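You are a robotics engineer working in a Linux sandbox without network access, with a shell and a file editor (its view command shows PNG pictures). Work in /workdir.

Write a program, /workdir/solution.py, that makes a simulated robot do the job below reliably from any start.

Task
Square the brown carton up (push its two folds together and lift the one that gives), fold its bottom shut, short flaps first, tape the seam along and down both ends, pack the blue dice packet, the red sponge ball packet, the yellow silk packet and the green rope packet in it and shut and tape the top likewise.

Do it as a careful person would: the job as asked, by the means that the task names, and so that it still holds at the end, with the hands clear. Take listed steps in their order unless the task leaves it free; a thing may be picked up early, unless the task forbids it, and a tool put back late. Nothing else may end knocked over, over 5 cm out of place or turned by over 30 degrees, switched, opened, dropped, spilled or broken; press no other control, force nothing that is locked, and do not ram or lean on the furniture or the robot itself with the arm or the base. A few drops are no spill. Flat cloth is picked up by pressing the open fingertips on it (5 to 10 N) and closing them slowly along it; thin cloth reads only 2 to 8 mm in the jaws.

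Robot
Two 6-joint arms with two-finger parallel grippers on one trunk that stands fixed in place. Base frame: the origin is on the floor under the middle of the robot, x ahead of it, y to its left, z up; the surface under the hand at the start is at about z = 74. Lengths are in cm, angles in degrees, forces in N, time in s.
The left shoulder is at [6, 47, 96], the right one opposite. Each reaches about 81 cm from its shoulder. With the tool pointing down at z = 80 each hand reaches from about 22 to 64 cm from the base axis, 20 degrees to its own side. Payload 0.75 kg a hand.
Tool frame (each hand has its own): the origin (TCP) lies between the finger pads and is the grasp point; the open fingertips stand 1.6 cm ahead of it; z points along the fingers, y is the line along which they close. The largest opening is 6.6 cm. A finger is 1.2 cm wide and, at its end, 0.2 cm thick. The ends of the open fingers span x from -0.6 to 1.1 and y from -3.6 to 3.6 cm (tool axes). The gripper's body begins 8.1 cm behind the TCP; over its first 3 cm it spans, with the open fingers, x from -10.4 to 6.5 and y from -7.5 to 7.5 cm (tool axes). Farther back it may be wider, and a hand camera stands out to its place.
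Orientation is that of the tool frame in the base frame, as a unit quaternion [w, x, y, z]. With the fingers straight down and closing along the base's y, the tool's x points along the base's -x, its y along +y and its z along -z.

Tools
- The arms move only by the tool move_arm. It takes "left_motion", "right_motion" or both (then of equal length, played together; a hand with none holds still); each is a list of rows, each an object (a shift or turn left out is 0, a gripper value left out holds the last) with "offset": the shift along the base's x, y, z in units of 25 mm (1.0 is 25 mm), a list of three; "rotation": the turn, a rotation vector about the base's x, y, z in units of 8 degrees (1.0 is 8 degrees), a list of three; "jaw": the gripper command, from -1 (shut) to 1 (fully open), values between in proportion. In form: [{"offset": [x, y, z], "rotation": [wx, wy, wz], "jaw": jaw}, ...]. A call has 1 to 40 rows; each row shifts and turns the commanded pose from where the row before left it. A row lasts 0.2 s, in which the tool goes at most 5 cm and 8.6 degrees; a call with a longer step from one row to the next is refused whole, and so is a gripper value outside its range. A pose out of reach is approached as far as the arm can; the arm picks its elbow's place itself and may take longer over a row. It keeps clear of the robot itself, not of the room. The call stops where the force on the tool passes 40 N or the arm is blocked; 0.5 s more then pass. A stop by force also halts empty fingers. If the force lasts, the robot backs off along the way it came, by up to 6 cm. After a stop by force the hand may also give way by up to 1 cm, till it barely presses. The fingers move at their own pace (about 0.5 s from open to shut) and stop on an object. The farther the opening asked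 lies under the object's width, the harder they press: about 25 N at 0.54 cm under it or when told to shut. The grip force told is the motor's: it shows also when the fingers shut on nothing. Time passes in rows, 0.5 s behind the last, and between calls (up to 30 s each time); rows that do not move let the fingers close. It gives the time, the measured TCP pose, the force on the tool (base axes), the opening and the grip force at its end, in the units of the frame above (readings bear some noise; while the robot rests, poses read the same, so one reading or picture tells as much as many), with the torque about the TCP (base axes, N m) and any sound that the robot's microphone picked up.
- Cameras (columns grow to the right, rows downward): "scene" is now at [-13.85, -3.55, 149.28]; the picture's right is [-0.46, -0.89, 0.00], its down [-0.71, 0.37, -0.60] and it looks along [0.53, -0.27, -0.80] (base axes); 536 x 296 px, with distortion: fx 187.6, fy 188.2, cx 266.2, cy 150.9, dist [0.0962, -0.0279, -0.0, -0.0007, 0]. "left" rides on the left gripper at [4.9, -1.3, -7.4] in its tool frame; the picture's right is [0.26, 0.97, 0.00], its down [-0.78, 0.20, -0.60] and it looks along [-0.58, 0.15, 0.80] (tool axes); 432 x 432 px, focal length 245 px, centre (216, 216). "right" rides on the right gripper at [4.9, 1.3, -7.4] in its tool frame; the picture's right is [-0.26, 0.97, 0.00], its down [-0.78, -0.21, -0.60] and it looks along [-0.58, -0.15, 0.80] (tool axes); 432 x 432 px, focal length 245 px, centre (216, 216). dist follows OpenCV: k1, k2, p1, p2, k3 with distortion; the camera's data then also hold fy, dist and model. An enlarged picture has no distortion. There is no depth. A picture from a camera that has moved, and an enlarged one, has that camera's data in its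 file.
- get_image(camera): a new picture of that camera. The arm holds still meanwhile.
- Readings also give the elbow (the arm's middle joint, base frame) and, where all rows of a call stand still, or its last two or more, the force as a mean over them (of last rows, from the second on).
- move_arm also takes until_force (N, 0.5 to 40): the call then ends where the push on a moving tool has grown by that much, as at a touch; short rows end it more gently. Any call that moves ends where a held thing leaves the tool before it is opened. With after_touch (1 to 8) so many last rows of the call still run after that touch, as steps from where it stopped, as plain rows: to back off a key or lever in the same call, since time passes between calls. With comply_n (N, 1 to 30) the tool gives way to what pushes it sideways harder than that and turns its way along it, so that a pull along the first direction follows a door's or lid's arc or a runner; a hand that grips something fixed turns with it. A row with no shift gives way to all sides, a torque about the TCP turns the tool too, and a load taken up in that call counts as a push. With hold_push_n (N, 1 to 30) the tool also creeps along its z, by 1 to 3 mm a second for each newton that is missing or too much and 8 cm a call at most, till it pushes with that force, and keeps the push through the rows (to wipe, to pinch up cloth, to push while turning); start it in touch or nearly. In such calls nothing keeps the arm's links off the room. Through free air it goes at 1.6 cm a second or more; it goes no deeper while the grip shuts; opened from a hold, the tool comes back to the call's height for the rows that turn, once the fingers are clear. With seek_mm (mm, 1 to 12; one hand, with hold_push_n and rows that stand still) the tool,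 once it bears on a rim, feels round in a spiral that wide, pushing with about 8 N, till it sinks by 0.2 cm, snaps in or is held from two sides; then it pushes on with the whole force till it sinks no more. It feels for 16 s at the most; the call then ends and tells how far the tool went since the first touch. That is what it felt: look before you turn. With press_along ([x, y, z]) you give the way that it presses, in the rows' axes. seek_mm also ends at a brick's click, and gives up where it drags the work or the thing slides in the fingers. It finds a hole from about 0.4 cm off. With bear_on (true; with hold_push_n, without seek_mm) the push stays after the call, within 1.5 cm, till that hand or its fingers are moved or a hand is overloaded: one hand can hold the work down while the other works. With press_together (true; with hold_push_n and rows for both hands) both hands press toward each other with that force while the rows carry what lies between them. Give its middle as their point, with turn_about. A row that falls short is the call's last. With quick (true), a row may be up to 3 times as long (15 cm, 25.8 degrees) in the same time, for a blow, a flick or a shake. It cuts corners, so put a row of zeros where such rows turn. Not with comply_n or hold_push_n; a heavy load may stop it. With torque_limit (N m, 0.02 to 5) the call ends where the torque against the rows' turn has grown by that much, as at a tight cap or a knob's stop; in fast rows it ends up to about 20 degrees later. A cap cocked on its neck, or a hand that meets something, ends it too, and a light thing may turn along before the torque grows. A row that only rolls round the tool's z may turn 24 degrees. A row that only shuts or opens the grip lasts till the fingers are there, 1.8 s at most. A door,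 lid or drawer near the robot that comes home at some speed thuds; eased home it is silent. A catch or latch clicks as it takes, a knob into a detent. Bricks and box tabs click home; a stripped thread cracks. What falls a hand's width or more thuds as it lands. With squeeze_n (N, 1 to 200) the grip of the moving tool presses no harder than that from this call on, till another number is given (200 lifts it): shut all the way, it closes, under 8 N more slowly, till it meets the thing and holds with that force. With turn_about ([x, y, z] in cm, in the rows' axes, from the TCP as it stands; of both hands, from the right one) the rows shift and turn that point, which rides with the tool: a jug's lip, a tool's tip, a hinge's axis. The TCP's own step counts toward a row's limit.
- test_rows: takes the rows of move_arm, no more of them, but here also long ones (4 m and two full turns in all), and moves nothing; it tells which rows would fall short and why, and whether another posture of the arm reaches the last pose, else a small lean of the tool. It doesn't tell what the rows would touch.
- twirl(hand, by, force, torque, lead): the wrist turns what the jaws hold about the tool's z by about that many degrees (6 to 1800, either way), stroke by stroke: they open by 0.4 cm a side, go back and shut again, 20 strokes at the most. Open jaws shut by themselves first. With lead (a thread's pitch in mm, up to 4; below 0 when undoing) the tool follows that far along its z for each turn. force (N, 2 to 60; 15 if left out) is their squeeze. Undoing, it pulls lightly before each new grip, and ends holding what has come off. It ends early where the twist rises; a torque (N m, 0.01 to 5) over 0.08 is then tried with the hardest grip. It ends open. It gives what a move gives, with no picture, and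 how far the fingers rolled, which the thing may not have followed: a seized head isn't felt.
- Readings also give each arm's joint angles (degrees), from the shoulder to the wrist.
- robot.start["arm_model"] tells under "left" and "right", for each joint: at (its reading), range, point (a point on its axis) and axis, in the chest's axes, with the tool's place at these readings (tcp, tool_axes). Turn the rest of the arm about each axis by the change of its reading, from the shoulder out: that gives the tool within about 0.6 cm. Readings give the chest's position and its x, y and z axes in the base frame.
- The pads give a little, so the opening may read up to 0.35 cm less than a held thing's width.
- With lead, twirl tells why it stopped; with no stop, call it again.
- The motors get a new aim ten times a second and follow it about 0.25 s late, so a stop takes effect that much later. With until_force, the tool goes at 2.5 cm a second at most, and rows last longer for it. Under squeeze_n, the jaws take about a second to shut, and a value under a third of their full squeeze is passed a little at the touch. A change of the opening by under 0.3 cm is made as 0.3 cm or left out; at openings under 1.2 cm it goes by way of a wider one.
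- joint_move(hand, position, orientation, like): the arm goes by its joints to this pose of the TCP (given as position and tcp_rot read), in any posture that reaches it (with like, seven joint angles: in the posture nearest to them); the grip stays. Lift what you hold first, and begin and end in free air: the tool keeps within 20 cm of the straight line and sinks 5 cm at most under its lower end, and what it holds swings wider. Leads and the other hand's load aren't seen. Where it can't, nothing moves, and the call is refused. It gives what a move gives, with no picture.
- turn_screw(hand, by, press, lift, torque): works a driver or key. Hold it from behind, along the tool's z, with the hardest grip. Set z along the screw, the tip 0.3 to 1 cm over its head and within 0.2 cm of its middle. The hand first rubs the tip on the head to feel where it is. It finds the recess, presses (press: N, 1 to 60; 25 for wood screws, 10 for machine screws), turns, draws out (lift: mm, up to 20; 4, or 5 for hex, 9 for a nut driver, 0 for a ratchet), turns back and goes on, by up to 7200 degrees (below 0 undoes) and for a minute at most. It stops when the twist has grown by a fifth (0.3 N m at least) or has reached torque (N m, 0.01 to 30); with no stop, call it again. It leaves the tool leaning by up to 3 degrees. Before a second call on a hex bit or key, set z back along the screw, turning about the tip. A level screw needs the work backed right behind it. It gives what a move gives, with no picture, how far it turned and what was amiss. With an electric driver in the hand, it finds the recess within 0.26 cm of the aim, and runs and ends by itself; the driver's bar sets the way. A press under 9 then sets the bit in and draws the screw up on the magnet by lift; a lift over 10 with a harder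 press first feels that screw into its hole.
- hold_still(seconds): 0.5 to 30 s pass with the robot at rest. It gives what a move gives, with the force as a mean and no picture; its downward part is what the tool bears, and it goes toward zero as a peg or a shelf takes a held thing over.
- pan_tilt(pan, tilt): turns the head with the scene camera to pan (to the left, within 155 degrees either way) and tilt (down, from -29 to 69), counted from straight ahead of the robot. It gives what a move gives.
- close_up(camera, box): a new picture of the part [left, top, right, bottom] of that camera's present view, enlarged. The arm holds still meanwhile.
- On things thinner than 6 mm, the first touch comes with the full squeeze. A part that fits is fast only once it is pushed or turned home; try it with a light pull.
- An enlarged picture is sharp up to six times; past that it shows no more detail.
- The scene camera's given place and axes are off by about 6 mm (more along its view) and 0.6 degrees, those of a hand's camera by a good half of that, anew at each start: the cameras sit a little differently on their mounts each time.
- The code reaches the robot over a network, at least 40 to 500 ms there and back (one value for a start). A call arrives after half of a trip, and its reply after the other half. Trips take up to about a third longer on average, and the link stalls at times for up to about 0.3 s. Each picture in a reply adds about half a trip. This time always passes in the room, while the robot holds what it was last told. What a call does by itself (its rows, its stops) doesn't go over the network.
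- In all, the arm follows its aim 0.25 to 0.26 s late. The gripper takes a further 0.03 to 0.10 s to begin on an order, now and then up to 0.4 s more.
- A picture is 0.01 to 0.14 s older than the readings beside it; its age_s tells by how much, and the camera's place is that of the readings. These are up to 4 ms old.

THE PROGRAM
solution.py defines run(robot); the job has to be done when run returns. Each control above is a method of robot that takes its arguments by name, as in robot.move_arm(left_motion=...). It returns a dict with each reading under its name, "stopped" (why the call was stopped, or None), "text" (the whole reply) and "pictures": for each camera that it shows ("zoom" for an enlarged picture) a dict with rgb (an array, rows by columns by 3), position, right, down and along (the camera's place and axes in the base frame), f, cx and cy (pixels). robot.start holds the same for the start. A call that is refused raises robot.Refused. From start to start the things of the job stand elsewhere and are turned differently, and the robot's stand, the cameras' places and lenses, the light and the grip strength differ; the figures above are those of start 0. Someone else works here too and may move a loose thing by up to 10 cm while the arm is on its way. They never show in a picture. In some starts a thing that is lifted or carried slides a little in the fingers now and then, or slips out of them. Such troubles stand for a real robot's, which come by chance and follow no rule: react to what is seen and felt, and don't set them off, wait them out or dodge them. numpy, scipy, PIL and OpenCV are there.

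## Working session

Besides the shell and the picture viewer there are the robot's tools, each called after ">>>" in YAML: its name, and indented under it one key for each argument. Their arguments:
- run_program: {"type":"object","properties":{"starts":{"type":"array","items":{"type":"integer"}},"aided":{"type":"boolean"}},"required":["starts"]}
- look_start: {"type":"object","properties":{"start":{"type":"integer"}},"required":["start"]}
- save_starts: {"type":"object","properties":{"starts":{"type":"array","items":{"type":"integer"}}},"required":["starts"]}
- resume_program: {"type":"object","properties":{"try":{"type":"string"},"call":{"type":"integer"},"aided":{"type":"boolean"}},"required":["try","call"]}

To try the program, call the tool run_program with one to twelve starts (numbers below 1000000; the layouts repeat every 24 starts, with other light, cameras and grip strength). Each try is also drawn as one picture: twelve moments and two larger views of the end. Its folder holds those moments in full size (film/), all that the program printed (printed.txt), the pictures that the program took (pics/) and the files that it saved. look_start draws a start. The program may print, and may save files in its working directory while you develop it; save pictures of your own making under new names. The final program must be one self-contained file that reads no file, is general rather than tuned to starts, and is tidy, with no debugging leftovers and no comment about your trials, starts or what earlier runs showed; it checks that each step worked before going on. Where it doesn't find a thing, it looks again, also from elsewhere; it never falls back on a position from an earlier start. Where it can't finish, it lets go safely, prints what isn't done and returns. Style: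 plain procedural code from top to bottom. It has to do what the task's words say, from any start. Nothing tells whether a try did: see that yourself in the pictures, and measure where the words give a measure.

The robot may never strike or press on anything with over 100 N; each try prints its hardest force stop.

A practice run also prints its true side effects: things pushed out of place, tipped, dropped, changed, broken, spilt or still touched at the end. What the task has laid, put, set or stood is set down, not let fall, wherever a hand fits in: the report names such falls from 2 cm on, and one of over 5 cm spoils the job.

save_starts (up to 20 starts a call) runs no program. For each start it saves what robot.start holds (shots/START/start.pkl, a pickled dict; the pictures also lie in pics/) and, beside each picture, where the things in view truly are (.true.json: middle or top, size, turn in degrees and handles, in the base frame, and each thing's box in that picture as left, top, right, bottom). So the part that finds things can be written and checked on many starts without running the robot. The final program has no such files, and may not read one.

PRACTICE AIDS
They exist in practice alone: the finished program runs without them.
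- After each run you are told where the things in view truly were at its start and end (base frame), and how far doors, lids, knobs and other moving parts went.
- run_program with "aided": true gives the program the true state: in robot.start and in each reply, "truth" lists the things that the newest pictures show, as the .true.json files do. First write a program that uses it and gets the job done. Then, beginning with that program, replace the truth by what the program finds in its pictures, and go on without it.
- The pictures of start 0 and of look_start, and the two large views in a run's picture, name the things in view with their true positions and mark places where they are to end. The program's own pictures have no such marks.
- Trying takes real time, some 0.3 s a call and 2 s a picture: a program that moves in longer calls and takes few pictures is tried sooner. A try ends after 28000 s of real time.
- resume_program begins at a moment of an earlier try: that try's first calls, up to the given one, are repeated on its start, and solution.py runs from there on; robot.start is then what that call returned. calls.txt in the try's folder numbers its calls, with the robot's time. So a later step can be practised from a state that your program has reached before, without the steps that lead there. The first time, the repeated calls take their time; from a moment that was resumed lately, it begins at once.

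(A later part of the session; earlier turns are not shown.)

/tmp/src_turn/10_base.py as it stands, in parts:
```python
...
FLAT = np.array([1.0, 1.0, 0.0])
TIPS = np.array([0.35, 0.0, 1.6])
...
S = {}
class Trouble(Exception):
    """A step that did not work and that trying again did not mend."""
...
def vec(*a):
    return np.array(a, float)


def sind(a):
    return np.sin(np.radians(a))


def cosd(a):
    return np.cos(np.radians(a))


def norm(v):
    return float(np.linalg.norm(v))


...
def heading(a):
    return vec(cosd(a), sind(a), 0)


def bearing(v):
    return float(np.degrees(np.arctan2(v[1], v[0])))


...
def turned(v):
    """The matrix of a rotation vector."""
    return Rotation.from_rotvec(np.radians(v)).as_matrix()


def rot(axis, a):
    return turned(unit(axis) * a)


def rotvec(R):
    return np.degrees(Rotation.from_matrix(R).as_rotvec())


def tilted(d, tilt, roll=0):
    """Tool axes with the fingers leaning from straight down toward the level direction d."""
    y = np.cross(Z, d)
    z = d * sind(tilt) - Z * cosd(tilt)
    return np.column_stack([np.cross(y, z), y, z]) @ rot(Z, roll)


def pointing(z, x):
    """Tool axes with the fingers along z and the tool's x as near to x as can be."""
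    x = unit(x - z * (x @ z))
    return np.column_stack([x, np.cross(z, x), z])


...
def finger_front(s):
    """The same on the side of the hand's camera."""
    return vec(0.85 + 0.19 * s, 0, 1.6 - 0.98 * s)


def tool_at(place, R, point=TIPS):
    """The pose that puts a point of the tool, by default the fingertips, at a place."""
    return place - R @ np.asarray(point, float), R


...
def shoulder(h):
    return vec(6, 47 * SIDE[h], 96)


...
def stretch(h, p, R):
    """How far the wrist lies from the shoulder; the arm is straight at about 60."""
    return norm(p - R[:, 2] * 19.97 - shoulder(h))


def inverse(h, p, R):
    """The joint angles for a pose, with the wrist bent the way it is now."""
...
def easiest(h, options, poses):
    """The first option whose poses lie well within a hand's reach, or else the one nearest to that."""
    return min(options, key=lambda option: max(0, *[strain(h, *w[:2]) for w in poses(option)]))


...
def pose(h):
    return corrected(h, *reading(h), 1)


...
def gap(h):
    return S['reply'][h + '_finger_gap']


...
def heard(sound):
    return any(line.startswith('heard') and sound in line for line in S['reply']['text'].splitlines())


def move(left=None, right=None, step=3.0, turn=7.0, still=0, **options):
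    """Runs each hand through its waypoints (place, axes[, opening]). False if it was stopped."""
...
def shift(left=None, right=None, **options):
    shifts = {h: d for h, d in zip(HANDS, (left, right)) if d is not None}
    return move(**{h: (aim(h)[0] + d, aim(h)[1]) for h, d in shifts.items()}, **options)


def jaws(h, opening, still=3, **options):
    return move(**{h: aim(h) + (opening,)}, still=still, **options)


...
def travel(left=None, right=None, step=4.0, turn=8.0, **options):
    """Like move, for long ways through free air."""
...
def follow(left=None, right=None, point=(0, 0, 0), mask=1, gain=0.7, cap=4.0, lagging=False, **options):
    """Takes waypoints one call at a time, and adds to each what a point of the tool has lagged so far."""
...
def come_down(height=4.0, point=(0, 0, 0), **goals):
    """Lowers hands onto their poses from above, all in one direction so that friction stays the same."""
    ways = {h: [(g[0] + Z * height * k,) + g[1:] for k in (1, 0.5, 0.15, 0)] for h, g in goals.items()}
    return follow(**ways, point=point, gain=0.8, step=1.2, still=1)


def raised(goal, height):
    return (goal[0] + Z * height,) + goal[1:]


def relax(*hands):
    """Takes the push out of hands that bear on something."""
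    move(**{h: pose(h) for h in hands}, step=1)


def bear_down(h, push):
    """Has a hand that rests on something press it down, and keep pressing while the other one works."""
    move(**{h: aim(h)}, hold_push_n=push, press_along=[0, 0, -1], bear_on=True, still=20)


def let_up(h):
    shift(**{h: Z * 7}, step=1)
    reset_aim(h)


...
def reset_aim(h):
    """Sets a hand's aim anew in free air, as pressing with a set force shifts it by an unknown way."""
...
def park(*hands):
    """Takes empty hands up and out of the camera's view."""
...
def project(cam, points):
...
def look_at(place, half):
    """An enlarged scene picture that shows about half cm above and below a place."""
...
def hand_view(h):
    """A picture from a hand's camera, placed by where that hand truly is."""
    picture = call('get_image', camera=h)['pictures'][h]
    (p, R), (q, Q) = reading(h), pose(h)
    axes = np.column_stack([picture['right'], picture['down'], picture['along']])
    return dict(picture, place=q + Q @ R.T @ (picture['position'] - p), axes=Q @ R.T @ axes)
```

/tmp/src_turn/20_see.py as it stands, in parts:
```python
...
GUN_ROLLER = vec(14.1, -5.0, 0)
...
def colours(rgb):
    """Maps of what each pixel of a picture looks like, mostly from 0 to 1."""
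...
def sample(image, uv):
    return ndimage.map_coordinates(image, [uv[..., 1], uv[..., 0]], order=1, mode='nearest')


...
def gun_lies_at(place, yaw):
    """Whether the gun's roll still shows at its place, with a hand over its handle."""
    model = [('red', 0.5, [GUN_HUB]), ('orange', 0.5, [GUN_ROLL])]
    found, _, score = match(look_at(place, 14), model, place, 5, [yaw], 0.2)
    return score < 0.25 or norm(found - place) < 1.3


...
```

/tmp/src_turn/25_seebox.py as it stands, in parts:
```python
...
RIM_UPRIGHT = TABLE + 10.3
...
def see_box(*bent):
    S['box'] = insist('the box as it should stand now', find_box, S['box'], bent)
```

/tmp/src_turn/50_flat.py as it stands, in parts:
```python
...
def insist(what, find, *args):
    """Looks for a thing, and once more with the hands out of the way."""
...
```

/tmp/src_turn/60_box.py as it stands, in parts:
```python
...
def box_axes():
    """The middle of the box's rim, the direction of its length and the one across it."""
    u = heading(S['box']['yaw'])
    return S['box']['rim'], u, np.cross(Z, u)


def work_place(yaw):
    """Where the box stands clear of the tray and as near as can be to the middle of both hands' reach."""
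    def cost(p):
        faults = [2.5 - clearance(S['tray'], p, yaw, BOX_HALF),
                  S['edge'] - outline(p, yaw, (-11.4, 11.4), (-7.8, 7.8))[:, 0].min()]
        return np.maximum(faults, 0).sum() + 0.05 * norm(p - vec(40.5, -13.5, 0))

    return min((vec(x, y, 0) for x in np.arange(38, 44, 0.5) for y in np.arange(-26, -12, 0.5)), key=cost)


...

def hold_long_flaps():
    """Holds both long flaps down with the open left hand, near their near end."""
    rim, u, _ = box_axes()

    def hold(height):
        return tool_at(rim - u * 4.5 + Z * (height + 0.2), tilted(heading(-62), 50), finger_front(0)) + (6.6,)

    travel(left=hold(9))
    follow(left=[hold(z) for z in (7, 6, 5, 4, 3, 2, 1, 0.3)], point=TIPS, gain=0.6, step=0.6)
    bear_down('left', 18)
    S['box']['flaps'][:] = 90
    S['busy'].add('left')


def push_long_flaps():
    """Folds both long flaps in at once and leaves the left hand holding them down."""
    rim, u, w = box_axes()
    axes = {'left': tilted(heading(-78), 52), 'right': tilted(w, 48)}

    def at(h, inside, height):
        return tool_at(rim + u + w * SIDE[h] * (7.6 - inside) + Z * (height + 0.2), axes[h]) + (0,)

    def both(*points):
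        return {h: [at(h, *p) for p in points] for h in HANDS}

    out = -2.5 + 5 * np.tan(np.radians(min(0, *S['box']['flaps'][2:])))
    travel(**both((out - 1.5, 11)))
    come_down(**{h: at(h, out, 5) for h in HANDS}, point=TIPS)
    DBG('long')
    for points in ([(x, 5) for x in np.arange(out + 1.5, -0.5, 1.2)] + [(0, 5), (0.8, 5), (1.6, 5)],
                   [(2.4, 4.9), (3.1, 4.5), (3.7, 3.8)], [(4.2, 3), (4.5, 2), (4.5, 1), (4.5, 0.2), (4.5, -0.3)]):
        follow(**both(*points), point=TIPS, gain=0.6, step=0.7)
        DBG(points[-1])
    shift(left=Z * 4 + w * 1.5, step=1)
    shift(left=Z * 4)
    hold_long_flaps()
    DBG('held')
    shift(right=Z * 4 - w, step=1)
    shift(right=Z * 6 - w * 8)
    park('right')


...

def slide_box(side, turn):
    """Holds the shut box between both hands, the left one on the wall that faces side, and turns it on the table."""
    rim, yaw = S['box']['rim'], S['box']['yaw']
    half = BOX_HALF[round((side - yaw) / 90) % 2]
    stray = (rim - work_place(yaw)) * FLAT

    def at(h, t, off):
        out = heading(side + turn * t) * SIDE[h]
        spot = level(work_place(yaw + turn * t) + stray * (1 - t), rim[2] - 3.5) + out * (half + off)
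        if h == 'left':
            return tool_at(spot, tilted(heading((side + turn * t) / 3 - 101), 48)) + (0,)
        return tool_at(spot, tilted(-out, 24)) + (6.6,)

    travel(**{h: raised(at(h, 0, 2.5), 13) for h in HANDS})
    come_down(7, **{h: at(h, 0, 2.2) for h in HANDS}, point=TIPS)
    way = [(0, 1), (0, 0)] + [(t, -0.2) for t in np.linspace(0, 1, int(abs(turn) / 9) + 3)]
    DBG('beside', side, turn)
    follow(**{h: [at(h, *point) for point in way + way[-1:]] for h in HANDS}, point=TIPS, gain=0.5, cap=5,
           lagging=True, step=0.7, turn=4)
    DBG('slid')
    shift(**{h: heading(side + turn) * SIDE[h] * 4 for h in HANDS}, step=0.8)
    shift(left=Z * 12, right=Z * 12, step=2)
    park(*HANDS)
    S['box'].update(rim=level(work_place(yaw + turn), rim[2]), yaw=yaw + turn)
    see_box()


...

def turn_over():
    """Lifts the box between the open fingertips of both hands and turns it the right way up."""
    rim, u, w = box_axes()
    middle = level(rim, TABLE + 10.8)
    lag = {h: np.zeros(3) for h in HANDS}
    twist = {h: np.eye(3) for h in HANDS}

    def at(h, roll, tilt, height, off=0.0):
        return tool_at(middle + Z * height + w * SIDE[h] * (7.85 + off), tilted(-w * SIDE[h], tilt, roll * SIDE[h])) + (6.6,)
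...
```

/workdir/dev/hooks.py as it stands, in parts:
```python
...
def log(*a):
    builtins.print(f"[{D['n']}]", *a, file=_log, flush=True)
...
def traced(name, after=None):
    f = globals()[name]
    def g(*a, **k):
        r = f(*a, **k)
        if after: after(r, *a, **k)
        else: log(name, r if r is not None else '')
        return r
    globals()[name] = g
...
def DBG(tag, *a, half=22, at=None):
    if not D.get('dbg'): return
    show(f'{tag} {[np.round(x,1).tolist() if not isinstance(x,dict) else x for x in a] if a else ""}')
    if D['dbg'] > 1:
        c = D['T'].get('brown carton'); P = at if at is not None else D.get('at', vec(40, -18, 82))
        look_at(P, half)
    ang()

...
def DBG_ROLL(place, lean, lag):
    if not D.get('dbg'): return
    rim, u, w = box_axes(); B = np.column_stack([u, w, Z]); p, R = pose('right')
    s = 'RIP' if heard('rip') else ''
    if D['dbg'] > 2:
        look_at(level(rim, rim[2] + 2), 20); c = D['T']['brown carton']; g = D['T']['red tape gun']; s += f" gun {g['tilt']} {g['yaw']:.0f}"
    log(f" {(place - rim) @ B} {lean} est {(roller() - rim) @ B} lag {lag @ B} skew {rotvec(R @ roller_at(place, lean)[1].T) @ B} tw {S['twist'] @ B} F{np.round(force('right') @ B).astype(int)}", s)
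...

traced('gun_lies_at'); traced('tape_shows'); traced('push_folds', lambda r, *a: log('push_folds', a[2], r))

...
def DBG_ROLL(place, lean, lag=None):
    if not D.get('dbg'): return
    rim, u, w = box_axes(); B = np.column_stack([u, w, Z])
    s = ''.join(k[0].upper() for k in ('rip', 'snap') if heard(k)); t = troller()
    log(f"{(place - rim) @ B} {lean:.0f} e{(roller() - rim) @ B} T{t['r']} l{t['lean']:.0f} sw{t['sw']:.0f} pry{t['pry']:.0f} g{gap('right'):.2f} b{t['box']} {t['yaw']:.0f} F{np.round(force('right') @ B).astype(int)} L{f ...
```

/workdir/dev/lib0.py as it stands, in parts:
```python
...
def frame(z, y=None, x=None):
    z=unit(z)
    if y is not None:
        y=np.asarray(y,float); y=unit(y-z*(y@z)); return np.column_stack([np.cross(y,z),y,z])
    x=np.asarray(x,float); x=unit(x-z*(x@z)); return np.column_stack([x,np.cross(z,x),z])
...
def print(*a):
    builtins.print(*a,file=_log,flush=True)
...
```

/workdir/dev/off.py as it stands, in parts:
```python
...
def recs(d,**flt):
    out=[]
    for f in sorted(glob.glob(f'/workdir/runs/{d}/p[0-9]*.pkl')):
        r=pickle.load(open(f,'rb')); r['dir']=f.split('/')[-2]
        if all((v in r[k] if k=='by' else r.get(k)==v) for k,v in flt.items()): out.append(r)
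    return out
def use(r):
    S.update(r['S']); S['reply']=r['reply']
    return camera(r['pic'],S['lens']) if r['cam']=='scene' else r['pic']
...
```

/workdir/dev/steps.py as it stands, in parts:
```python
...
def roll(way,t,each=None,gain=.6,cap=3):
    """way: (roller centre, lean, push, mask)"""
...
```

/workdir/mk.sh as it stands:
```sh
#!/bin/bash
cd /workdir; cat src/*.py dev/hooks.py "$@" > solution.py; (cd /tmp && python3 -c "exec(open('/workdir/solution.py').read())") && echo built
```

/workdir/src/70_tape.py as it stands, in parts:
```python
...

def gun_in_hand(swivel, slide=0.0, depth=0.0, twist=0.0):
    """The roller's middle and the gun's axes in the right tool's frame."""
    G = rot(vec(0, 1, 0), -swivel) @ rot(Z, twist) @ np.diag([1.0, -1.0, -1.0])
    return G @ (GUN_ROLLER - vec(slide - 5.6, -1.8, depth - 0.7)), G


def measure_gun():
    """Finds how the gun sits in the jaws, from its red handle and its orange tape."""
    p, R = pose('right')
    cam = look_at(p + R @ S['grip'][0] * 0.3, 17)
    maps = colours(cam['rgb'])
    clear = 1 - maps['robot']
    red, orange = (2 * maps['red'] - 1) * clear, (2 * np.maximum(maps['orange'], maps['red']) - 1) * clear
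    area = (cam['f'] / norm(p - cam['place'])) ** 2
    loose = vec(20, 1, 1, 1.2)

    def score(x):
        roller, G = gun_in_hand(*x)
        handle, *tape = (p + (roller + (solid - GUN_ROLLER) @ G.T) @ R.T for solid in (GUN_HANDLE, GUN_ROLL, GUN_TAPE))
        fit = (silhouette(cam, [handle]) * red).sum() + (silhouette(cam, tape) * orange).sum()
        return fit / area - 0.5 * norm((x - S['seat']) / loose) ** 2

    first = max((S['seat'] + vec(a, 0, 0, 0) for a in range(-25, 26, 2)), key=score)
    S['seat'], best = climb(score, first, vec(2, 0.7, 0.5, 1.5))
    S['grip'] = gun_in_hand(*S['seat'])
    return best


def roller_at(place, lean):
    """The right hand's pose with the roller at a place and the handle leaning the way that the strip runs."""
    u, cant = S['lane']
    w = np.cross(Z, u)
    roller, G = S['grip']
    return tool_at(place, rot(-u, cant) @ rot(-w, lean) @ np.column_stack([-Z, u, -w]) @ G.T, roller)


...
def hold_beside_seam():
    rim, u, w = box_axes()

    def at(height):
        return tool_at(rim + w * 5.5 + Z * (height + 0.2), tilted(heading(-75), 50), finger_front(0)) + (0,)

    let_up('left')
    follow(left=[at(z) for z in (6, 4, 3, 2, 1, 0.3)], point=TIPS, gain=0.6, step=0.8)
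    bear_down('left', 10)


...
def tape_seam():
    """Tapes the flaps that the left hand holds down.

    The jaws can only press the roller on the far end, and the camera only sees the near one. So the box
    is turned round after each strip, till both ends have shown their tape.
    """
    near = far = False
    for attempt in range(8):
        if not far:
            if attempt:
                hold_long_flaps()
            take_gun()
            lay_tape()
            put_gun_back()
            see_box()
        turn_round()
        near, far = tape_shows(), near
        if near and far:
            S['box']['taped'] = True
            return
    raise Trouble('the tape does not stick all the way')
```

```bash
cd /workdir && cat > /tmp/a.py <<'E'
exec(open('/workdir/dev/off.py').read())
r=recs('110*',by='measure_gun')[1]; use(r)
for x,y in ((38.4,-15.7),(40.5,-13.5),(42.5,-13.5),(42.5,-20)):
  for yaw in (-10,0,10):
    rim=vec(x,y,91.6); u=heading(yaw); w=np.cross(Z,u); s=''
    for sw,slide in ((42,-.4),(48,-.4),(55,-1.4),(62,-2.4)):
        S['grip']=gun_in_hand(sw,slide,-0.7,0); s+=' |'
        for lean in (0,-10,-20):
            S['lane']=-u,13
            P=roller_at(rim-u*12.6-Z*1,lean); s+=' %3.0f'%inverse('right',*P)[4]
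        S['lane']=u,0
        s+=' far %.0f %.0f'%(stretch('right',*roller_at(rim+u*12.6,3)),stretch('right',*roller_at(rim+u*10.4+Z*1.6,15)))
    print(x,y,yaw,s)
E
python3 /tmp/a.py
```

```text
38.4 -15.7 -10  | 129 126 125 far 55 49 | 124 121 119 far 56 51 | 119 116 115 far 58 53 | 115 112 110 far 61 55
38.4 -15.7 0  | 124 121 119 far 58 51 | 120 116 114 far 59 52 | 116 112 110 far 61 54 | 112 108 106 far 63 56
38.4 -15.7 10  | 119 116 113 far 60 53 | 115 111 109 far 61 54 | 113 108 105 far 63 56 | 110 105 102 far 64 57
40.5 -13.5 -10  | 132 129 126 far 57 52 | 126 123 121 far 59 53 | 122 118 116 far 61 55 | 116 113 111 far 63 57
40.5 -13.5 0  | 126 122 119 far 60 54 | 122 117 114 far 61 55 | 118 113 110 far 63 56 | 114 108 105 far 65 58
40.5 -13.5 10  | 120 116 113 far 63 56 | 116 111 108 far 64 57 | 113 108 104 far 65 58 | 110 104 100 far 67 59
42.5 -13.5 -10  | 133 129 126 far 59 53 | 127 123 120 far 60 54 | 122 118 115 far 62 56 | 117 112 110 far 65 58
42.5 -13.5 0  | 126 122 119 far 62 55 | 122 117 113 far 63 56 | 118 112 109 far 65 58 | 114 108 104 far 67 60
42.5 -13.5 10  | 120 115 111 far 64 57 | 116 110 107 far 65 58 | 113 107 103 far 67 59 | 110 103  99 far 68 61
42.5 -20 -10  | 126 123 120 far 57 51 | 121 118 115 far 59 52 | 117 113 111 far 60 54 | 113 109 107 far 62 56
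42.5 -20 0  | 121 117 115 far 60 53 | 117 113 110 far 61 54 | 114 109 106 far 63 56 | 111 105 103 far 64 57
42.5 -20 10  | 115 111 109 far 62 55 | 112 107 105 far 63 56 | 110 104 102 far 65 57 | 108 102  98 far 66 58
```

```bash
cd /workdir && grep -n "def gun_lies_at" -A22 src/20_see.py; grep -n "def colours" -A32 src/20_see.py; grep -n "def sample" -A6 src/20_see.py
```

```text
152:def gun_lies_at(place, yaw):
153-    """Whether the gun's roll still shows at its place, with a hand over its handle."""
154-    model = [('red', 0.5, [GUN_HUB]), ('orange', 0.5, [GUN_ROLL])]
155-    found, _, score = match(look_at(place, 14), model, place, 5, [yaw], 0.2)
156-    return score < 0.25 or norm(found - place) < 1.3
157-
158-
159-def find_packet(name, middle, reach, floor):
160-    """A packet's middle and the heading of its length."""
161-    middle = level(middle, floor + PACKETS[name][2] / 2)
162-    return locate(packet_model(name), middle, reach, range(0, 180, 12), 10, 0.3)
163-
164-
165-def find_table_edge(cam):
166-    """The x at which the table's top begins."""
167-    middle = vec(30, -20, TABLE)
168-    maps = colours(cam['rgb'])
169-    other, light = (np.median(plan_view(cam, maps[k], middle, (24, 40), 0.5), axis=1) for k in ('other', 'light'))
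170-    off = np.flatnonzero((other > 0.7) | (light < np.median(light[-10:]) - 0.6))
171-    return middle[0] + 0.5 * (off[-1] - 23) if len(off) else middle[0] - 12
27:def colours(rgb):
28-    """Maps of what each pixel of a picture looks like, mostly from 0 to 1."""
29-    logs = np.log(cv2.GaussianBlur(rgb.astype(np.float32), (0, 0), 0.7) + 4)
30-    r, b = logs[..., 0] - logs[..., 1], logs[..., 2] - logs[..., 1]
31-    light = np.log(rgb.astype(np.float32).sum(-1) + 12)
32-
33-    def over(v, width=0.2):
34-        return np.clip(0.5 + v / width, 0, 1)
35-
36-    wood = S.get('wood', vec(0.24, -0.45))
37-    unlike = np.hypot(r - wood[0], b - wood[1])
38-    return {'blue': over(-0.1 - r) * over(b - 0.25),
39-            'red': over(r - 0.68),
40-            'yellow': over(-0.95 - b, 0.4) * over(0.38 - r, 0.1),
41-            'green': over(-0.22 - r) * over(-0.1 - b),
42-            'orange': over(r - wood[0] - 0.1, 0.1) * over(wood[1] - 0.15 - b, 0.15),
43-            'robot': over(0.25 - np.hypot(r, b), 0.1) * over(S.get('glow', 5.7) - 0.5 - light),
44-            'other': np.clip(unlike / 0.25, 0, 1),
45-            'card': np.clip((r + b - wood.sum()) / 0.07, -1, 2) * over(0.2 - unlike, 0.1),
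46-            'slot': np.clip(cv2.morphologyEx(light, cv2.MORPH_BLACKHAT, np.ones((11, 11))) / 0.5, 0, 1),
47-            'light': light, 'r': r, 'b': b}
48-
49-
50-def sample(image, uv):
51-    return ndimage.map_coordinates(image, [uv[..., 1], uv[..., 0]], order=1, mode='nearest')
52-
53-
54-def plan_view(cam, image, middle, half, cell):
55-    """A map of the picture laid out on the level plane through middle: rows along x, columns along y."""
56-    x, y = np.mgrid[-half[0]:half[0] + 1, -half[1]:half[1] + 1] * cell
57-    uv = project(cam, middle + np.stack([x, y, 0 * x], -1)).astype(np.float32)
58-    return cv2.remap(np.float32(image), uv[..., 0], uv[..., 1], cv2.INTER_LINEAR, borderMode=cv2.BORDER_REPLICATE)
59-
50:def sample(image, uv):
51-    return ndimage.map_coordinates(image, [uv[..., 1], uv[..., 0]], order=1, mode='nearest')
52-
53-
54-def plan_view(cam, image, middle, half, cell):
55-    """A map of the picture laid out on the level plane through middle: rows along x, columns along y."""
56-    x, y = np.mgrid[-half[0]:half[0] + 1, -half[1]:half[1] + 1] * cell
```

```bash
cd /workdir && python3 - <<'E'
s=open('src/60_box.py').read()
a=s.index('def slide_box'); b=s.index('def turn_over')
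s=s[:a]+s[b:]
a=s.index('def hold_long_flaps'); b=s.index('def push_long_flaps')
s=s[:a]+'''def hold_top(along, aside, opening, push):
    """Presses the left fingertips on the folded long flaps and leaves them there."""
    rim, u, w = box_axes()
    spot = rim + u * along + w * aside

    def at(height, tilt):
        return tool_at(spot + Z * (height + 0.2), tilted(heading(-75 if aside else -64), tilt), finger_front(0)) + (opening,)

    tilt = easiest('left', range(50, 65, 2), lambda t: [at(2, t)])
    travel(left=at(9, tilt))
    follow(left=[at(z, tilt) for z in (7, 6, 5, 4, 3, 2, 1, 0.3)], point=TIPS, gain=0.6, step=0.6)
    bear_down('left', push)
    S['box']['flaps'][:] = 90
    S['busy'].add('left')


def leave_top():
    let_up('left')
    park('left')
    S['busy'].discard('left')


'''+s[b:]
s=s.replace("    hold_long_flaps()\n","    hold_top(-4.5, 0, 6.6, 18)\n")
s=s.replace("""        let_up('left')
        park('left')
        S['busy'].clear()
""","        leave_top()\n")
s=s.replace("vec(40.5, -13.5, 0))","vec(41, -16, 0))").replace("for x in np.arange(38, 44, 0.5) for y in np.arange(-26, -12, 0.5)","for x in np.arange(39, 44, 0.5) for y in np.arange(-26, -15, 0.5)")
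open('src/60_box.py','w').write(s)

s=open('src/70_tape.py').read()
s=s[:s.index('def gun_in_hand')]+'''def gun_in_hand(swivel, slide=0.0, depth=0.0, twist=0.0):
    """The roller's middle and the gun's axes in the right tool's frame."""
    G = rot(vec(0, 1, 0), -swivel) @ rot(Z, twist) @ np.diag([1.0, -1.0, -1.0])
    return G @ (GUN_ROLLER - vec(slide - 5.6, -1.8, depth - 0.7)), G


'''+s[s.index('def measure_gun'):s.index('def roller_at')]+'''def hanging(roll):
    """The right hand's pose beside the box, where the wrist can roll the hanging gun round."""
    p = vec(38, S['box']['rim'][1] - 31, 104)
    return p, tilted(heading(bearing(p - shoulder('right'))), 0, roll)


def gun_grip(place, yaw):
    return place + rot(Z, yaw) @ vec(-5.6 - S['rearward'], -1.8, -0.7), tilted(heading(yaw), 5, 180)


def holds_gun():
    return 1.4 < gap('right') < 2.7


def take_gun(rearward):
    """Takes the tape gun by its handle. Lifted, it swivels till the handle bears on the hand: more, if held rearward."""
    S['rearward'] = rearward
    for _ in range(4):
        S['gun rest'] = insist('the tape gun', find_gun)
        grip = gun_grip(*S['gun rest'])
        travel(right=raised(grip, 14) + (5.3,))
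        come_down(5, right=grip)
        jaws('right', 0, 6)
        DBG('gripped', at=grip[0])
        if holds_gun() and gun_lies_at(*S['gun rest']):
            shift(right=Z * 8, step=1, still=3)
            shift(right=Z * 16, step=2, still=3)
            travel(right=hanging(160), step=2, turn=5)
            S['seat'] = vec(45 + 6 * rearward, -rearward, 0, 0)
            S['grip'] = gun_in_hand(*S['seat'])
            if holds_gun():
                S['busy'].add('right')
                return
        jaws('right', 5.6)
        relax('right')
        park('right')
    raise Trouble('I cannot take the tape gun')


def put_gun_back():
    """Sets the gun's head down first and draws the handle down after it."""
    p, R = gun_grip(*S['gun rest'])
    length = 20 + S['rearward']
    travel(right=hanging(160))
    way = [(p + heading(S['gun rest'][1]) * length * (1 - cosd(a)) + Z * (length * sind(a) + 0.5), R)
           for a in np.linspace(S['seat'][0] + 10, 9, 6)]
    travel(right=way[0], step=2, turn=5)
    move(right=way[1:] + [(p + Z * 1.5, R)], step=1, still=2)
    move(right=(p, R), step=0.3, until_force=12)
    DBG('laid', at=p)
    jaws('right', 5.6)
    relax('right')
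    shift(right=Z * 14, step=2)
    park('right')
    S['busy'].discard('right')


def roller():
    p, R = pose('right')
    return p + R @ S['grip'][0]


def roller_at(end, place, lean, cant=0.0):
    """The right hand's pose for a strip that starts at the far end (1) or the near one (-1).

    The roller's place is counted from the middle of the rim: toward that end, to the left and up. The
    handle leans the way that the strip runs, and cants to the right.
    """
    rim, u, w = box_axes()
    roller, G = S['grip']
    gun = rot(u, cant) @ rot(-w * end, lean) @ np.column_stack([-Z, u * end, -w * end])
    return tool_at(rim + np.column_stack([u * end, w, Z]) @ place, gun @ G.T, roller)


def roll_along(end, way, cant=0.0, **options):
    """Leads the roller through (place, lean, push) and gives how often tape was heard to run off the roll.

    The push aims beyond the wall. In that direction the soft wrist is left to give way, which presses the roller on.
    """
    _, u, w = box_axes()
    rips = 0
    for place, lean, push in way:
        p, R = roller_at(end, place - vec(push, 0, 0), lean, cant)
        goal = p + R @ S['grip'][0]
        move(right=tool_at(goal + S['lag'], turned(S['twist']) @ R, S['grip'][0]), step=0.6, turn=2.5, **options)
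        rips += heard('rip')
        miss, askew = goal - roller(), rotvec(R @ pose('right')[1].T)
        if push:
            miss = u * (u @ (p - pose('right')[0])) + w * (w @ miss) / 2 + Z * miss[2]
            askew -= w * (w @ askew)
        S['lag'] = np.clip(S['lag'] + 0.6 * miss * (FLAT if 'hold_push_n' in options else 1), -4, 4)
        S['twist'] = np.clip(S['twist'] + 0.6 * askew, -12, 12)
        DBG_ROLL(place, lean, S['lag'])
    return rips


def roll_up_end(end, aside, depth):
    """Starts a strip well down an end of the box and rolls it up to the rim. Gives the cant that the arm needs there."""
    upright = S['box']['rim'][2] < RIM_UPRIGHT + 3
    lean = 3 if upright else -1 if end > 0 else -4
    S.update(lag=np.zeros(3), twist=np.zeros(3))
    travel(right=hanging(-90 if end > 0 else 100))
    travel(right=roller_at(end, vec(15.5, -18, 4), lean, 12), step=2, turn=5)
    measure_gun()
    cant = easiest('right', range(0, 13, 2), lambda k: [roller_at(end, vec(13, 0, -1), lean, k)])
    DBG('cant', cant)
    move(right=roller_at(end, vec(15.5, aside, 0), lean, cant + 2), step=2, still=2)
    roll_along(end, [(vec(15.5, aside, 0), lean, 0)] * 2, cant + 2)
    measure_gun()
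    roll_along(end, [(vec(14.8, aside, z), lean, 0) for z in (-1, -2.5, 1 - depth, -depth)], cant)

    # The roller presses hard enough once the handle levers the jaws open a little.
    unloaded, rips = gap('right'), 0
    for push in np.arange(-1, 5.7, 0.6):
        rips += roll_along(end, [(vec(12.6, aside, -depth), lean, push)], cant, still=2)
        if gap('right') > unloaded + 0.15:
            break
    DBG('wall', push)
    r2 = [roll_along(end, [(vec(12.6, aside, z), lean, push)], cant, still=2) for z in np.linspace(-depth, -0.8, 6)[1:]]
    log('wall', end, 'cant', cant, f'push {push:.1f}', rips, r2)
    roll_along(end, [(vec(12.6, aside, 0), lean + 3, push / 2)], cant)
    return cant


def leave_lane(end):
    """Takes the gun aside, which snaps the tape off."""
    travel(right=hanging(-90 if end > 0 else 100), step=2, turn=5)
    reset_aim('right')


def tape_far_end_and_seam(aside, depth):
    press = {'hold_push_n': 6, 'press_along': [0, 0, -1]}
    cant = roll_up_end(1, aside, depth)
    S['lag'] *= vec(0.5, 0.5, 1)
    roll_along(1, [(vec(12.8, aside, 1.2), 7, 0)], cant)
    roll_along(1, [(vec(12.2, aside, 1.9), 11, 0)], cant / 2)
    roll_along(1, [(vec(11.6, aside, 1.9), 15, 0), (vec(11.3, aside, 1.7), 15, 0)])
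    DBG('rim')
    measure_gun()
    r = roll_along(1, [(vec(11.2, aside, 1.6), 15, 0)], still=10, **press)
    r += roll_along(1, [(vec(x, aside, 1.6), 15, 0) for x in (10.2, 8.7, 7, 5.2)], **press)
    let_up('left')
    hold_top(0, 5.5, 0, 10)
    DBG('aside')
    measure_gun()
    r += roll_along(1, [(vec(x, aside, 1.6), 15, 0) for x in np.linspace(3.2, -10.2, 8)], **press)
    DBG('near')
    log('top', r)
    shift(right=Z * 8, step=1)
    shift(right=Z * 5 - box_axes()[2] * 16, step=1.5)
    leave_lane(1)
    S['box']['strip'] = True


def tape_near_end(aside, depth):
    roll_up_end(-1, aside, depth)
    move(right=[roller_at(-1, vec(15, aside, 1), 6, 14), roller_at(-1, vec(15.5, -18, 4), 6, 14)], step=1.2)
    leave_lane(-1)


def taped(cam, first, last):
    """Whether a picture shows tape from one point of the box to another, going by the card on both sides."""
    maps, w = colours(cam['rgb']), box_axes()[2]
    line = np.linspace(first, last, int(norm(last - first) * 3))
    left, *lane, right = (sample(maps['r'] - maps['b'], project(cam, line + w * k)) for k in (4.8, 1, -1, -4.8))
    log('   taped', np.round(np.mean(lane, 0) - np.minimum(left, right), 1)[::max(1, len(line) // 14)])
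    return (np.mean(lane, 0) - np.minimum(left, right)).min() > 0.3


def far_end_and_seam_taped():
    rim, u, w = box_axes()
    if not taped(look_at(rim - u * 3, 14), rim + u * 10.2 + Z * 0.2, rim - u * 10.2 + Z * 0.2):
        return False
    travel(right=[(rim + u * 15.5 - w * k + Z * z, pointing(w * cosd(35) - Z * sind(35), u)) for k, z in ((15, 12), (7, 2))], still=2)
    cam = hand_view('right')
    shift(right=Z * 10 - w * 8)
    park('right')
    return taped(cam, rim + u * 11.4 - Z, rim + u * 11.4 - Z * 4.7)


def near_end_taped():
    rim, u, _ = box_axes()
    return taped(look_at(rim - u * 3, 14), rim - u * 11.4 - Z, rim - u * 11.4 - Z * 4.7)


def tape_seam():
    """Tapes the flaps that the left hand holds down.

    The jaws can only press the roller on an end with the gun hanging, so each end gets a strip that starts there.
    """
    for lay, done, hold, rearward in ((tape_far_end_and_seam, far_end_and_seam_taped, -4.5, 0),
                                      (tape_near_end, near_end_taped, 1, 2)):
        for aside, depth in ((0, 5.5), (-0.7, 6), (0.7, 5), (0, 6.4)):
            if 'left' not in S['busy']:
                hold_top(hold, 0, 6.6, 18)
            see_box()
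            take_gun(rearward)
            lay(aside, depth)
            put_gun_back()
            leave_top()
            see_box()
            if done():
                break
        else:
            raise Trouble('the tape does not stick all the way')
    S['box']['taped'] = True
'''
open('src/70_tape.py','w').write(s)
h=open('dev/hooks.py').read()
h=h.replace("traced('tape_shows');","traced('far_end_and_seam_taped'); traced('near_end_taped');")
h=h.replace("{(place - rim) @ B} {lean:.0f} e{","{place} {lean:.0f} e{").replace("l{t['lean']:.0f} sw","l{t['lean']:.0f} c{t['side']:.0f} q{S['reply']['right_joint angles'][5]:.0f} sw")
open('dev/hooks.py','w').write(h)
E
./go.sh flip "dict(tape=1)"
```

```text
built
```

>>> run_program:
  starts: [4,7]
  aided: true

```text
start 4: the program ran to its end; ended at 821 s after 454 calls; force stops 0; side effects: post carton back bottom is still touched; post carton front bottom is still touched; picture: runs/115_start4/film.png
truly, at the start (base frame, cm): blue dice packet middle [50.9, 4.5, 76.0], turned 3.0 degrees; brown carton inside top [34.7, -18.7, 81.8], turned -8.0 degrees; red sponge ball packet middle [45.3, 11.0, 76.5], turned -2.0 degrees; yellow silk packet middle [50.3, 17.6, 75.8], turned 2.0 degrees; green rope packet middle [46.2, 23.8, 76.3], turned -3.0 degrees; brown carton left bottom flap middle [30.7, -22.3, 74.8], turned to 0.0 degrees (shut 90.0, open 0.0); brown carton front bottom flap middle [34.1, -23.1, 74.2], turned to 0.0 degrees (shut 90.0, open 0.0); brown carton left wall middle [31.8, -13.9, 74.8], turned to 2.0 degrees (shut 90.0, open 0.0); brown carton back bottom flap middle [49.0, -25.1, 75.1], turned to 0.0 degrees (shut 90.0, open 0.0); brown carton back wall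 middle [50.2, -16.3, 75.1], turned to 178.0 degrees (shut 90.0, open 0.0); brown carton left top flap middle [33.0, -5.4, 74.8], turned to 0.0 degrees (shut 90.0, open 0.0); brown carton front top flap middle [36.5, -5.5, 74.2], turned to 0.0 degrees (shut 90.0, open 0.0); brown carton back top flap middle [51.3, -7.5, 75.1], turned to 0.0 degrees (shut 90.0, open 0.0); red tape gun middle [44.4, -43.8, 76.9], turned 17.0 degrees; stock tray middle [48.3, 14.0, 74.6], turned 0.0 degrees; carton leaflet middle [74.7, -12.8, 87.3], turned -89.0 degrees
truly, at the end (base frame, cm): brown carton middle [28.8, -24.3, 86.6], turned -2.0 degrees; blue dice packet middle [50.9, 4.5, 76.0], turned 3.0 degrees; brown carton inside top [29.1, -16.6, 91.1], turned -2.0 degrees; red sponge ball packet middle [45.3, 11.0, 76.5], turned -2.0 degrees; yellow silk packet middle [50.3, 17.6, 75.8], turned 2.0 degrees; green rope packet middle [46.2, 23.8, 76.3], turned -3.0 degrees; brown carton left bottom flap middle [21.4, -16.2, 90.9], turned to 96.6 degrees (shut 90.0, open 0.0); brown carton front bottom flap middle [28.9, -20.5, 91.7], turned to 90.4 degrees (shut 90.0, open 0.0); brown carton back bottom flap middle [28.6, -12.7, 91.7], turned to 90.5 degrees (shut 90.0, open 0.0); brown carton left wall middle [17.6, -16.2, 86.6], turned to 92.3 degrees (shut 90.0, open 0.0); brown carton back wall middle [28.8, -8.9, 86.6], turned to 87.7 degrees (shut 90.0, open 0.0); brown carton right bottom flap middle [36.1, -17.1, 90.9], turned to 96.3 degrees (shut 90.0, open 0.0); brown carton right wall middle [39.9, -17.0, 86.6], turned to 92.3 degrees (shut 90.0, open 0.0); brown carton left top flap middle [17.6, -16.2, 78.1], turned to 0.6 degrees (shut 90.0, open 0.0); brown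 carton front top flap middle [28.8, -24.2, 77.8], turned to 1.0 degrees (shut 90.0, open 0.0); brown carton back top flap middle [28.8, -8.8, 77.8], turned to -1.3 degrees (shut 90.0, open 0.0)
truly, parts that move: brown carton left bottom flap turns from 90 (shut) to 0 (open) degrees: 0 at the start, 0 to 172 on the way, 96.6 at the end; brown carton front bottom flap turns from 90 (shut) to 0 (open) degrees: 0 at the start, -2.4 to 91.2 on the way, 90.4 at the end; brown carton left wall turns from 90 (shut) to 0 (open) degrees: 2 at the start, 2 to 135 on the way, 92.3 at the end; brown carton back bottom flap turns from 90 (shut) to 0 (open) degrees: 0 at the start, -5.8 to 90.6 on the way, 90.5 at the end; brown carton back wall turns from 90 (shut) to 0 (open) degrees: 178 at the start, 45 to 178 on the way, 87.7 at the end; brown carton left top flap turns from 90 (shut) to 0 (open) degrees: 0 at the start, 0 to 0.6 on the way, 0.6 at the end; brown carton front top flap turns from 90 (shut) to 0 (open) degrees: 0 at the start, -9.4 to 3.7 on the way, 1 at the end; brown carton back top flap turns from 90 (shut) to 0 (open) degrees: 0 at the start, -1.8 to 12 on the way, -1.3 at the end

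start 7: the program ran to its end; ended at 1380 s after 881 calls; force stops 0; side effects: none; picture: runs/115_start7/film.png
truly, at the start (base frame, cm): brown carton middle [43.0, -17.0, 74.2], turned -90.0 degrees; blue dice packet middle [58.5, 12.1, 76.0], turned 92.0 degrees; brown carton inside top [38.5, -17.0, 81.8], turned -90.0 degrees; red sponge ball packet middle [51.8, 6.7, 76.5], turned 87.0 degrees; yellow silk packet middle [45.3, 11.9, 75.8], turned 91.0 degrees; green rope packet middle [39.0, 8.1, 76.3], turned 86.0 degrees; stock tray middle [48.9, 9.8, 74.6], turned 89.0 degrees; brown carton front bottom flap middle [34.1, -17.0, 74.2], turned to 0.0 degrees (shut 90.0, open 0.0); brown carton left bottom flap middle [34.5, -13.5, 74.8], turned to 0.0 degrees (shut 90.0, open 0.0); brown carton back bottom flap middle [34.1, -32.0, 75.1], turned to 0.0 degrees (shut 90.0, open 0.0); brown carton left wall middle [43.0, -13.5, 74.8], turned to 2.0 degrees (shut 90.0, open 0.0); brown carton back wall middle [43.0, -32.0, 75.1], turned to 178.0 degrees (shut 90.0, open 0.0); brown carton left top flap middle [51.5, -13.5, 74.8], turned to 0.0 degrees (shut 90.0, open 0.0); brown carton front top flap middle [51.9, -17.0, 74.2], turned to 0.0 degrees (shut 90.0, open 0.0); brown carton back top flap middle [51.9, -32.0, 75.1], turned to 0.0 degrees (shut 90.0, open 0.0)
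truly, at the end (base frame, cm): brown carton middle [38.5, -24.5, 86.6], turned -9.0 degrees; blue dice packet middle [58.5, 12.1, 76.0], turned 92.0 degrees; brown carton inside top [39.7, -16.9, 91.1], turned -9.0 degrees; red sponge ball packet middle [51.8, 6.7, 76.5], turned 87.0 degrees; yellow silk packet middle [45.3, 11.9, 75.8], turned 91.0 degrees; green rope packet middle [39.0, 8.1, 76.3], turned 86.0 degrees; brown carton front bottom flap middle [39.1, -20.7, 91.7], turned to 90.3 degrees (shut 90.0, open 0.0); brown carton left bottom flap middle [32.3, -15.6, 91.1], turned to 92.9 degrees (shut 90.0, open 0.0); brown carton front top flap middle [38.5, -24.4, 77.8], turned to 1.4 degrees (shut 90.0, open 0.0); brown carton left wall middle [28.5, -15.1, 86.6], turned to 91.4 degrees (shut 90.0, open 0.0); red tape gun middle [52.6, -50.0, 76.9], turned 6.0 degrees; brown carton right bottom flap middle [46.8, -18.1, 91.1], turned to 92.7 degrees (shut 90.0, open 0.0); brown carton back bottom flap middle [39.9, -13.0, 91.7], turned to 90.4 degrees (shut 90.0, open 0.0); brown carton right wall middle [50.6, -18.6, 86.6], turned to 91.4 degrees (shut 90.0, open 0.0); brown carton left top flap middle [28.5, -15.1, 78.2], turned to 0.0 degrees (shut 90.0, open 0.0)
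truly, parts that move: brown carton front bottom flap turns from 90 (shut) to 0 (open) degrees: 0 at the start, -2.1 to 90.5 on the way, 90.3 at the end; brown carton left bottom flap turns from 90 (shut) to 0 (open) degrees: 0 at the start, 0 to 166.9 on the way, 92.9 at the end; brown carton back bottom flap turns from 90 (shut) to 0 (open) degrees: 0 at the start, -2.3 to 90.5 on the way, 90.4 at the end; brown carton left wall turns from 90 (shut) to 0 (open) degrees: 2 at the start, 2 to 135 on the way, 91.4 at the end; brown carton back wall turns from 90 (shut) to 0 (open) degrees: 178 at the start, 45 to 178 on the way, 88.6 at the end; brown carton left top flap turns from 90 (shut) to 0 (open) degrees: 0 at the start, 0 to 0 on the way, 0 at the end; brown carton front top flap turns from 90 (shut) to 0 (open) degrees: 0 at the start, -6 to 3.6 on the way, 1.4 at the end; brown carton back top flap turns from 90 (shut) to 0 (open) degrees: 0 at the start, -0.3 to 8.9 on the way, 0.6 at the end
```

```bash
cd /workdir; ls; ls runs | tail; wc -l src/*.py; cat lg.sh logs.sh go.sh mk.sh
```

```text
__pycache__
dev
go.sh
last.sh
lg.sh
log.txt
logs.sh
mk.sh
mont.py
pics
runs
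shots
solution.py
src
start0
view
107_start0
108_start0
109_start0
110_start0
111_start0
112_start0
113_start0
114_start0
115_start4
115_start7
  363 src/10_base.py
  171 src/20_see.py
  129 src/25_seebox.py
  111 src/30_calibrate.py
  216 src/50_flat.py
  299 src/60_box.py
  238 src/70_tape.py
  159 src/80_pack.py
   11 src/90_run.py
 1697 total
#!/bin/bash
/workdir/logs.sh "$1" "${2:-NONE}" | sed 's/  */ /g; s/\[ /[/g; s/\. / /g; s/\.\]/]/g; s/-0 /0 /g'
#!/bin/bash
# usage: logs.sh [run] [grep -v pattern]
n=${1:-$(ls /workdir/runs | tail -1 | cut -c1-3)}
for d in /workdir/runs/${n}_*; do echo "== $(basename $d)"; grep -v -E "${2:-####}" $d/log.txt | cut -c1-${W:-190}; tail -n ${P:-4} $d/printed.txt | grep -v -i 'hardest\|^$'; done
#!/bin/bash
# usage: go.sh STOP "dict(stage=level)"
cd /workdir; (cat dev/f4.py; echo "STOP='$1'; DBGS=${2:-{\}}; RENAME={'end':'${3:-end}'}"; cat dev/drv.py) > dev/_cur.py; ./mk.sh dev/_cur.py
#!/bin/bash
cd /workdir; cat src/*.py dev/hooks.py "$@" > solution.py; (cd /tmp && python3 -c "exec(open('/workdir/solution.py').read())") && echo built
```

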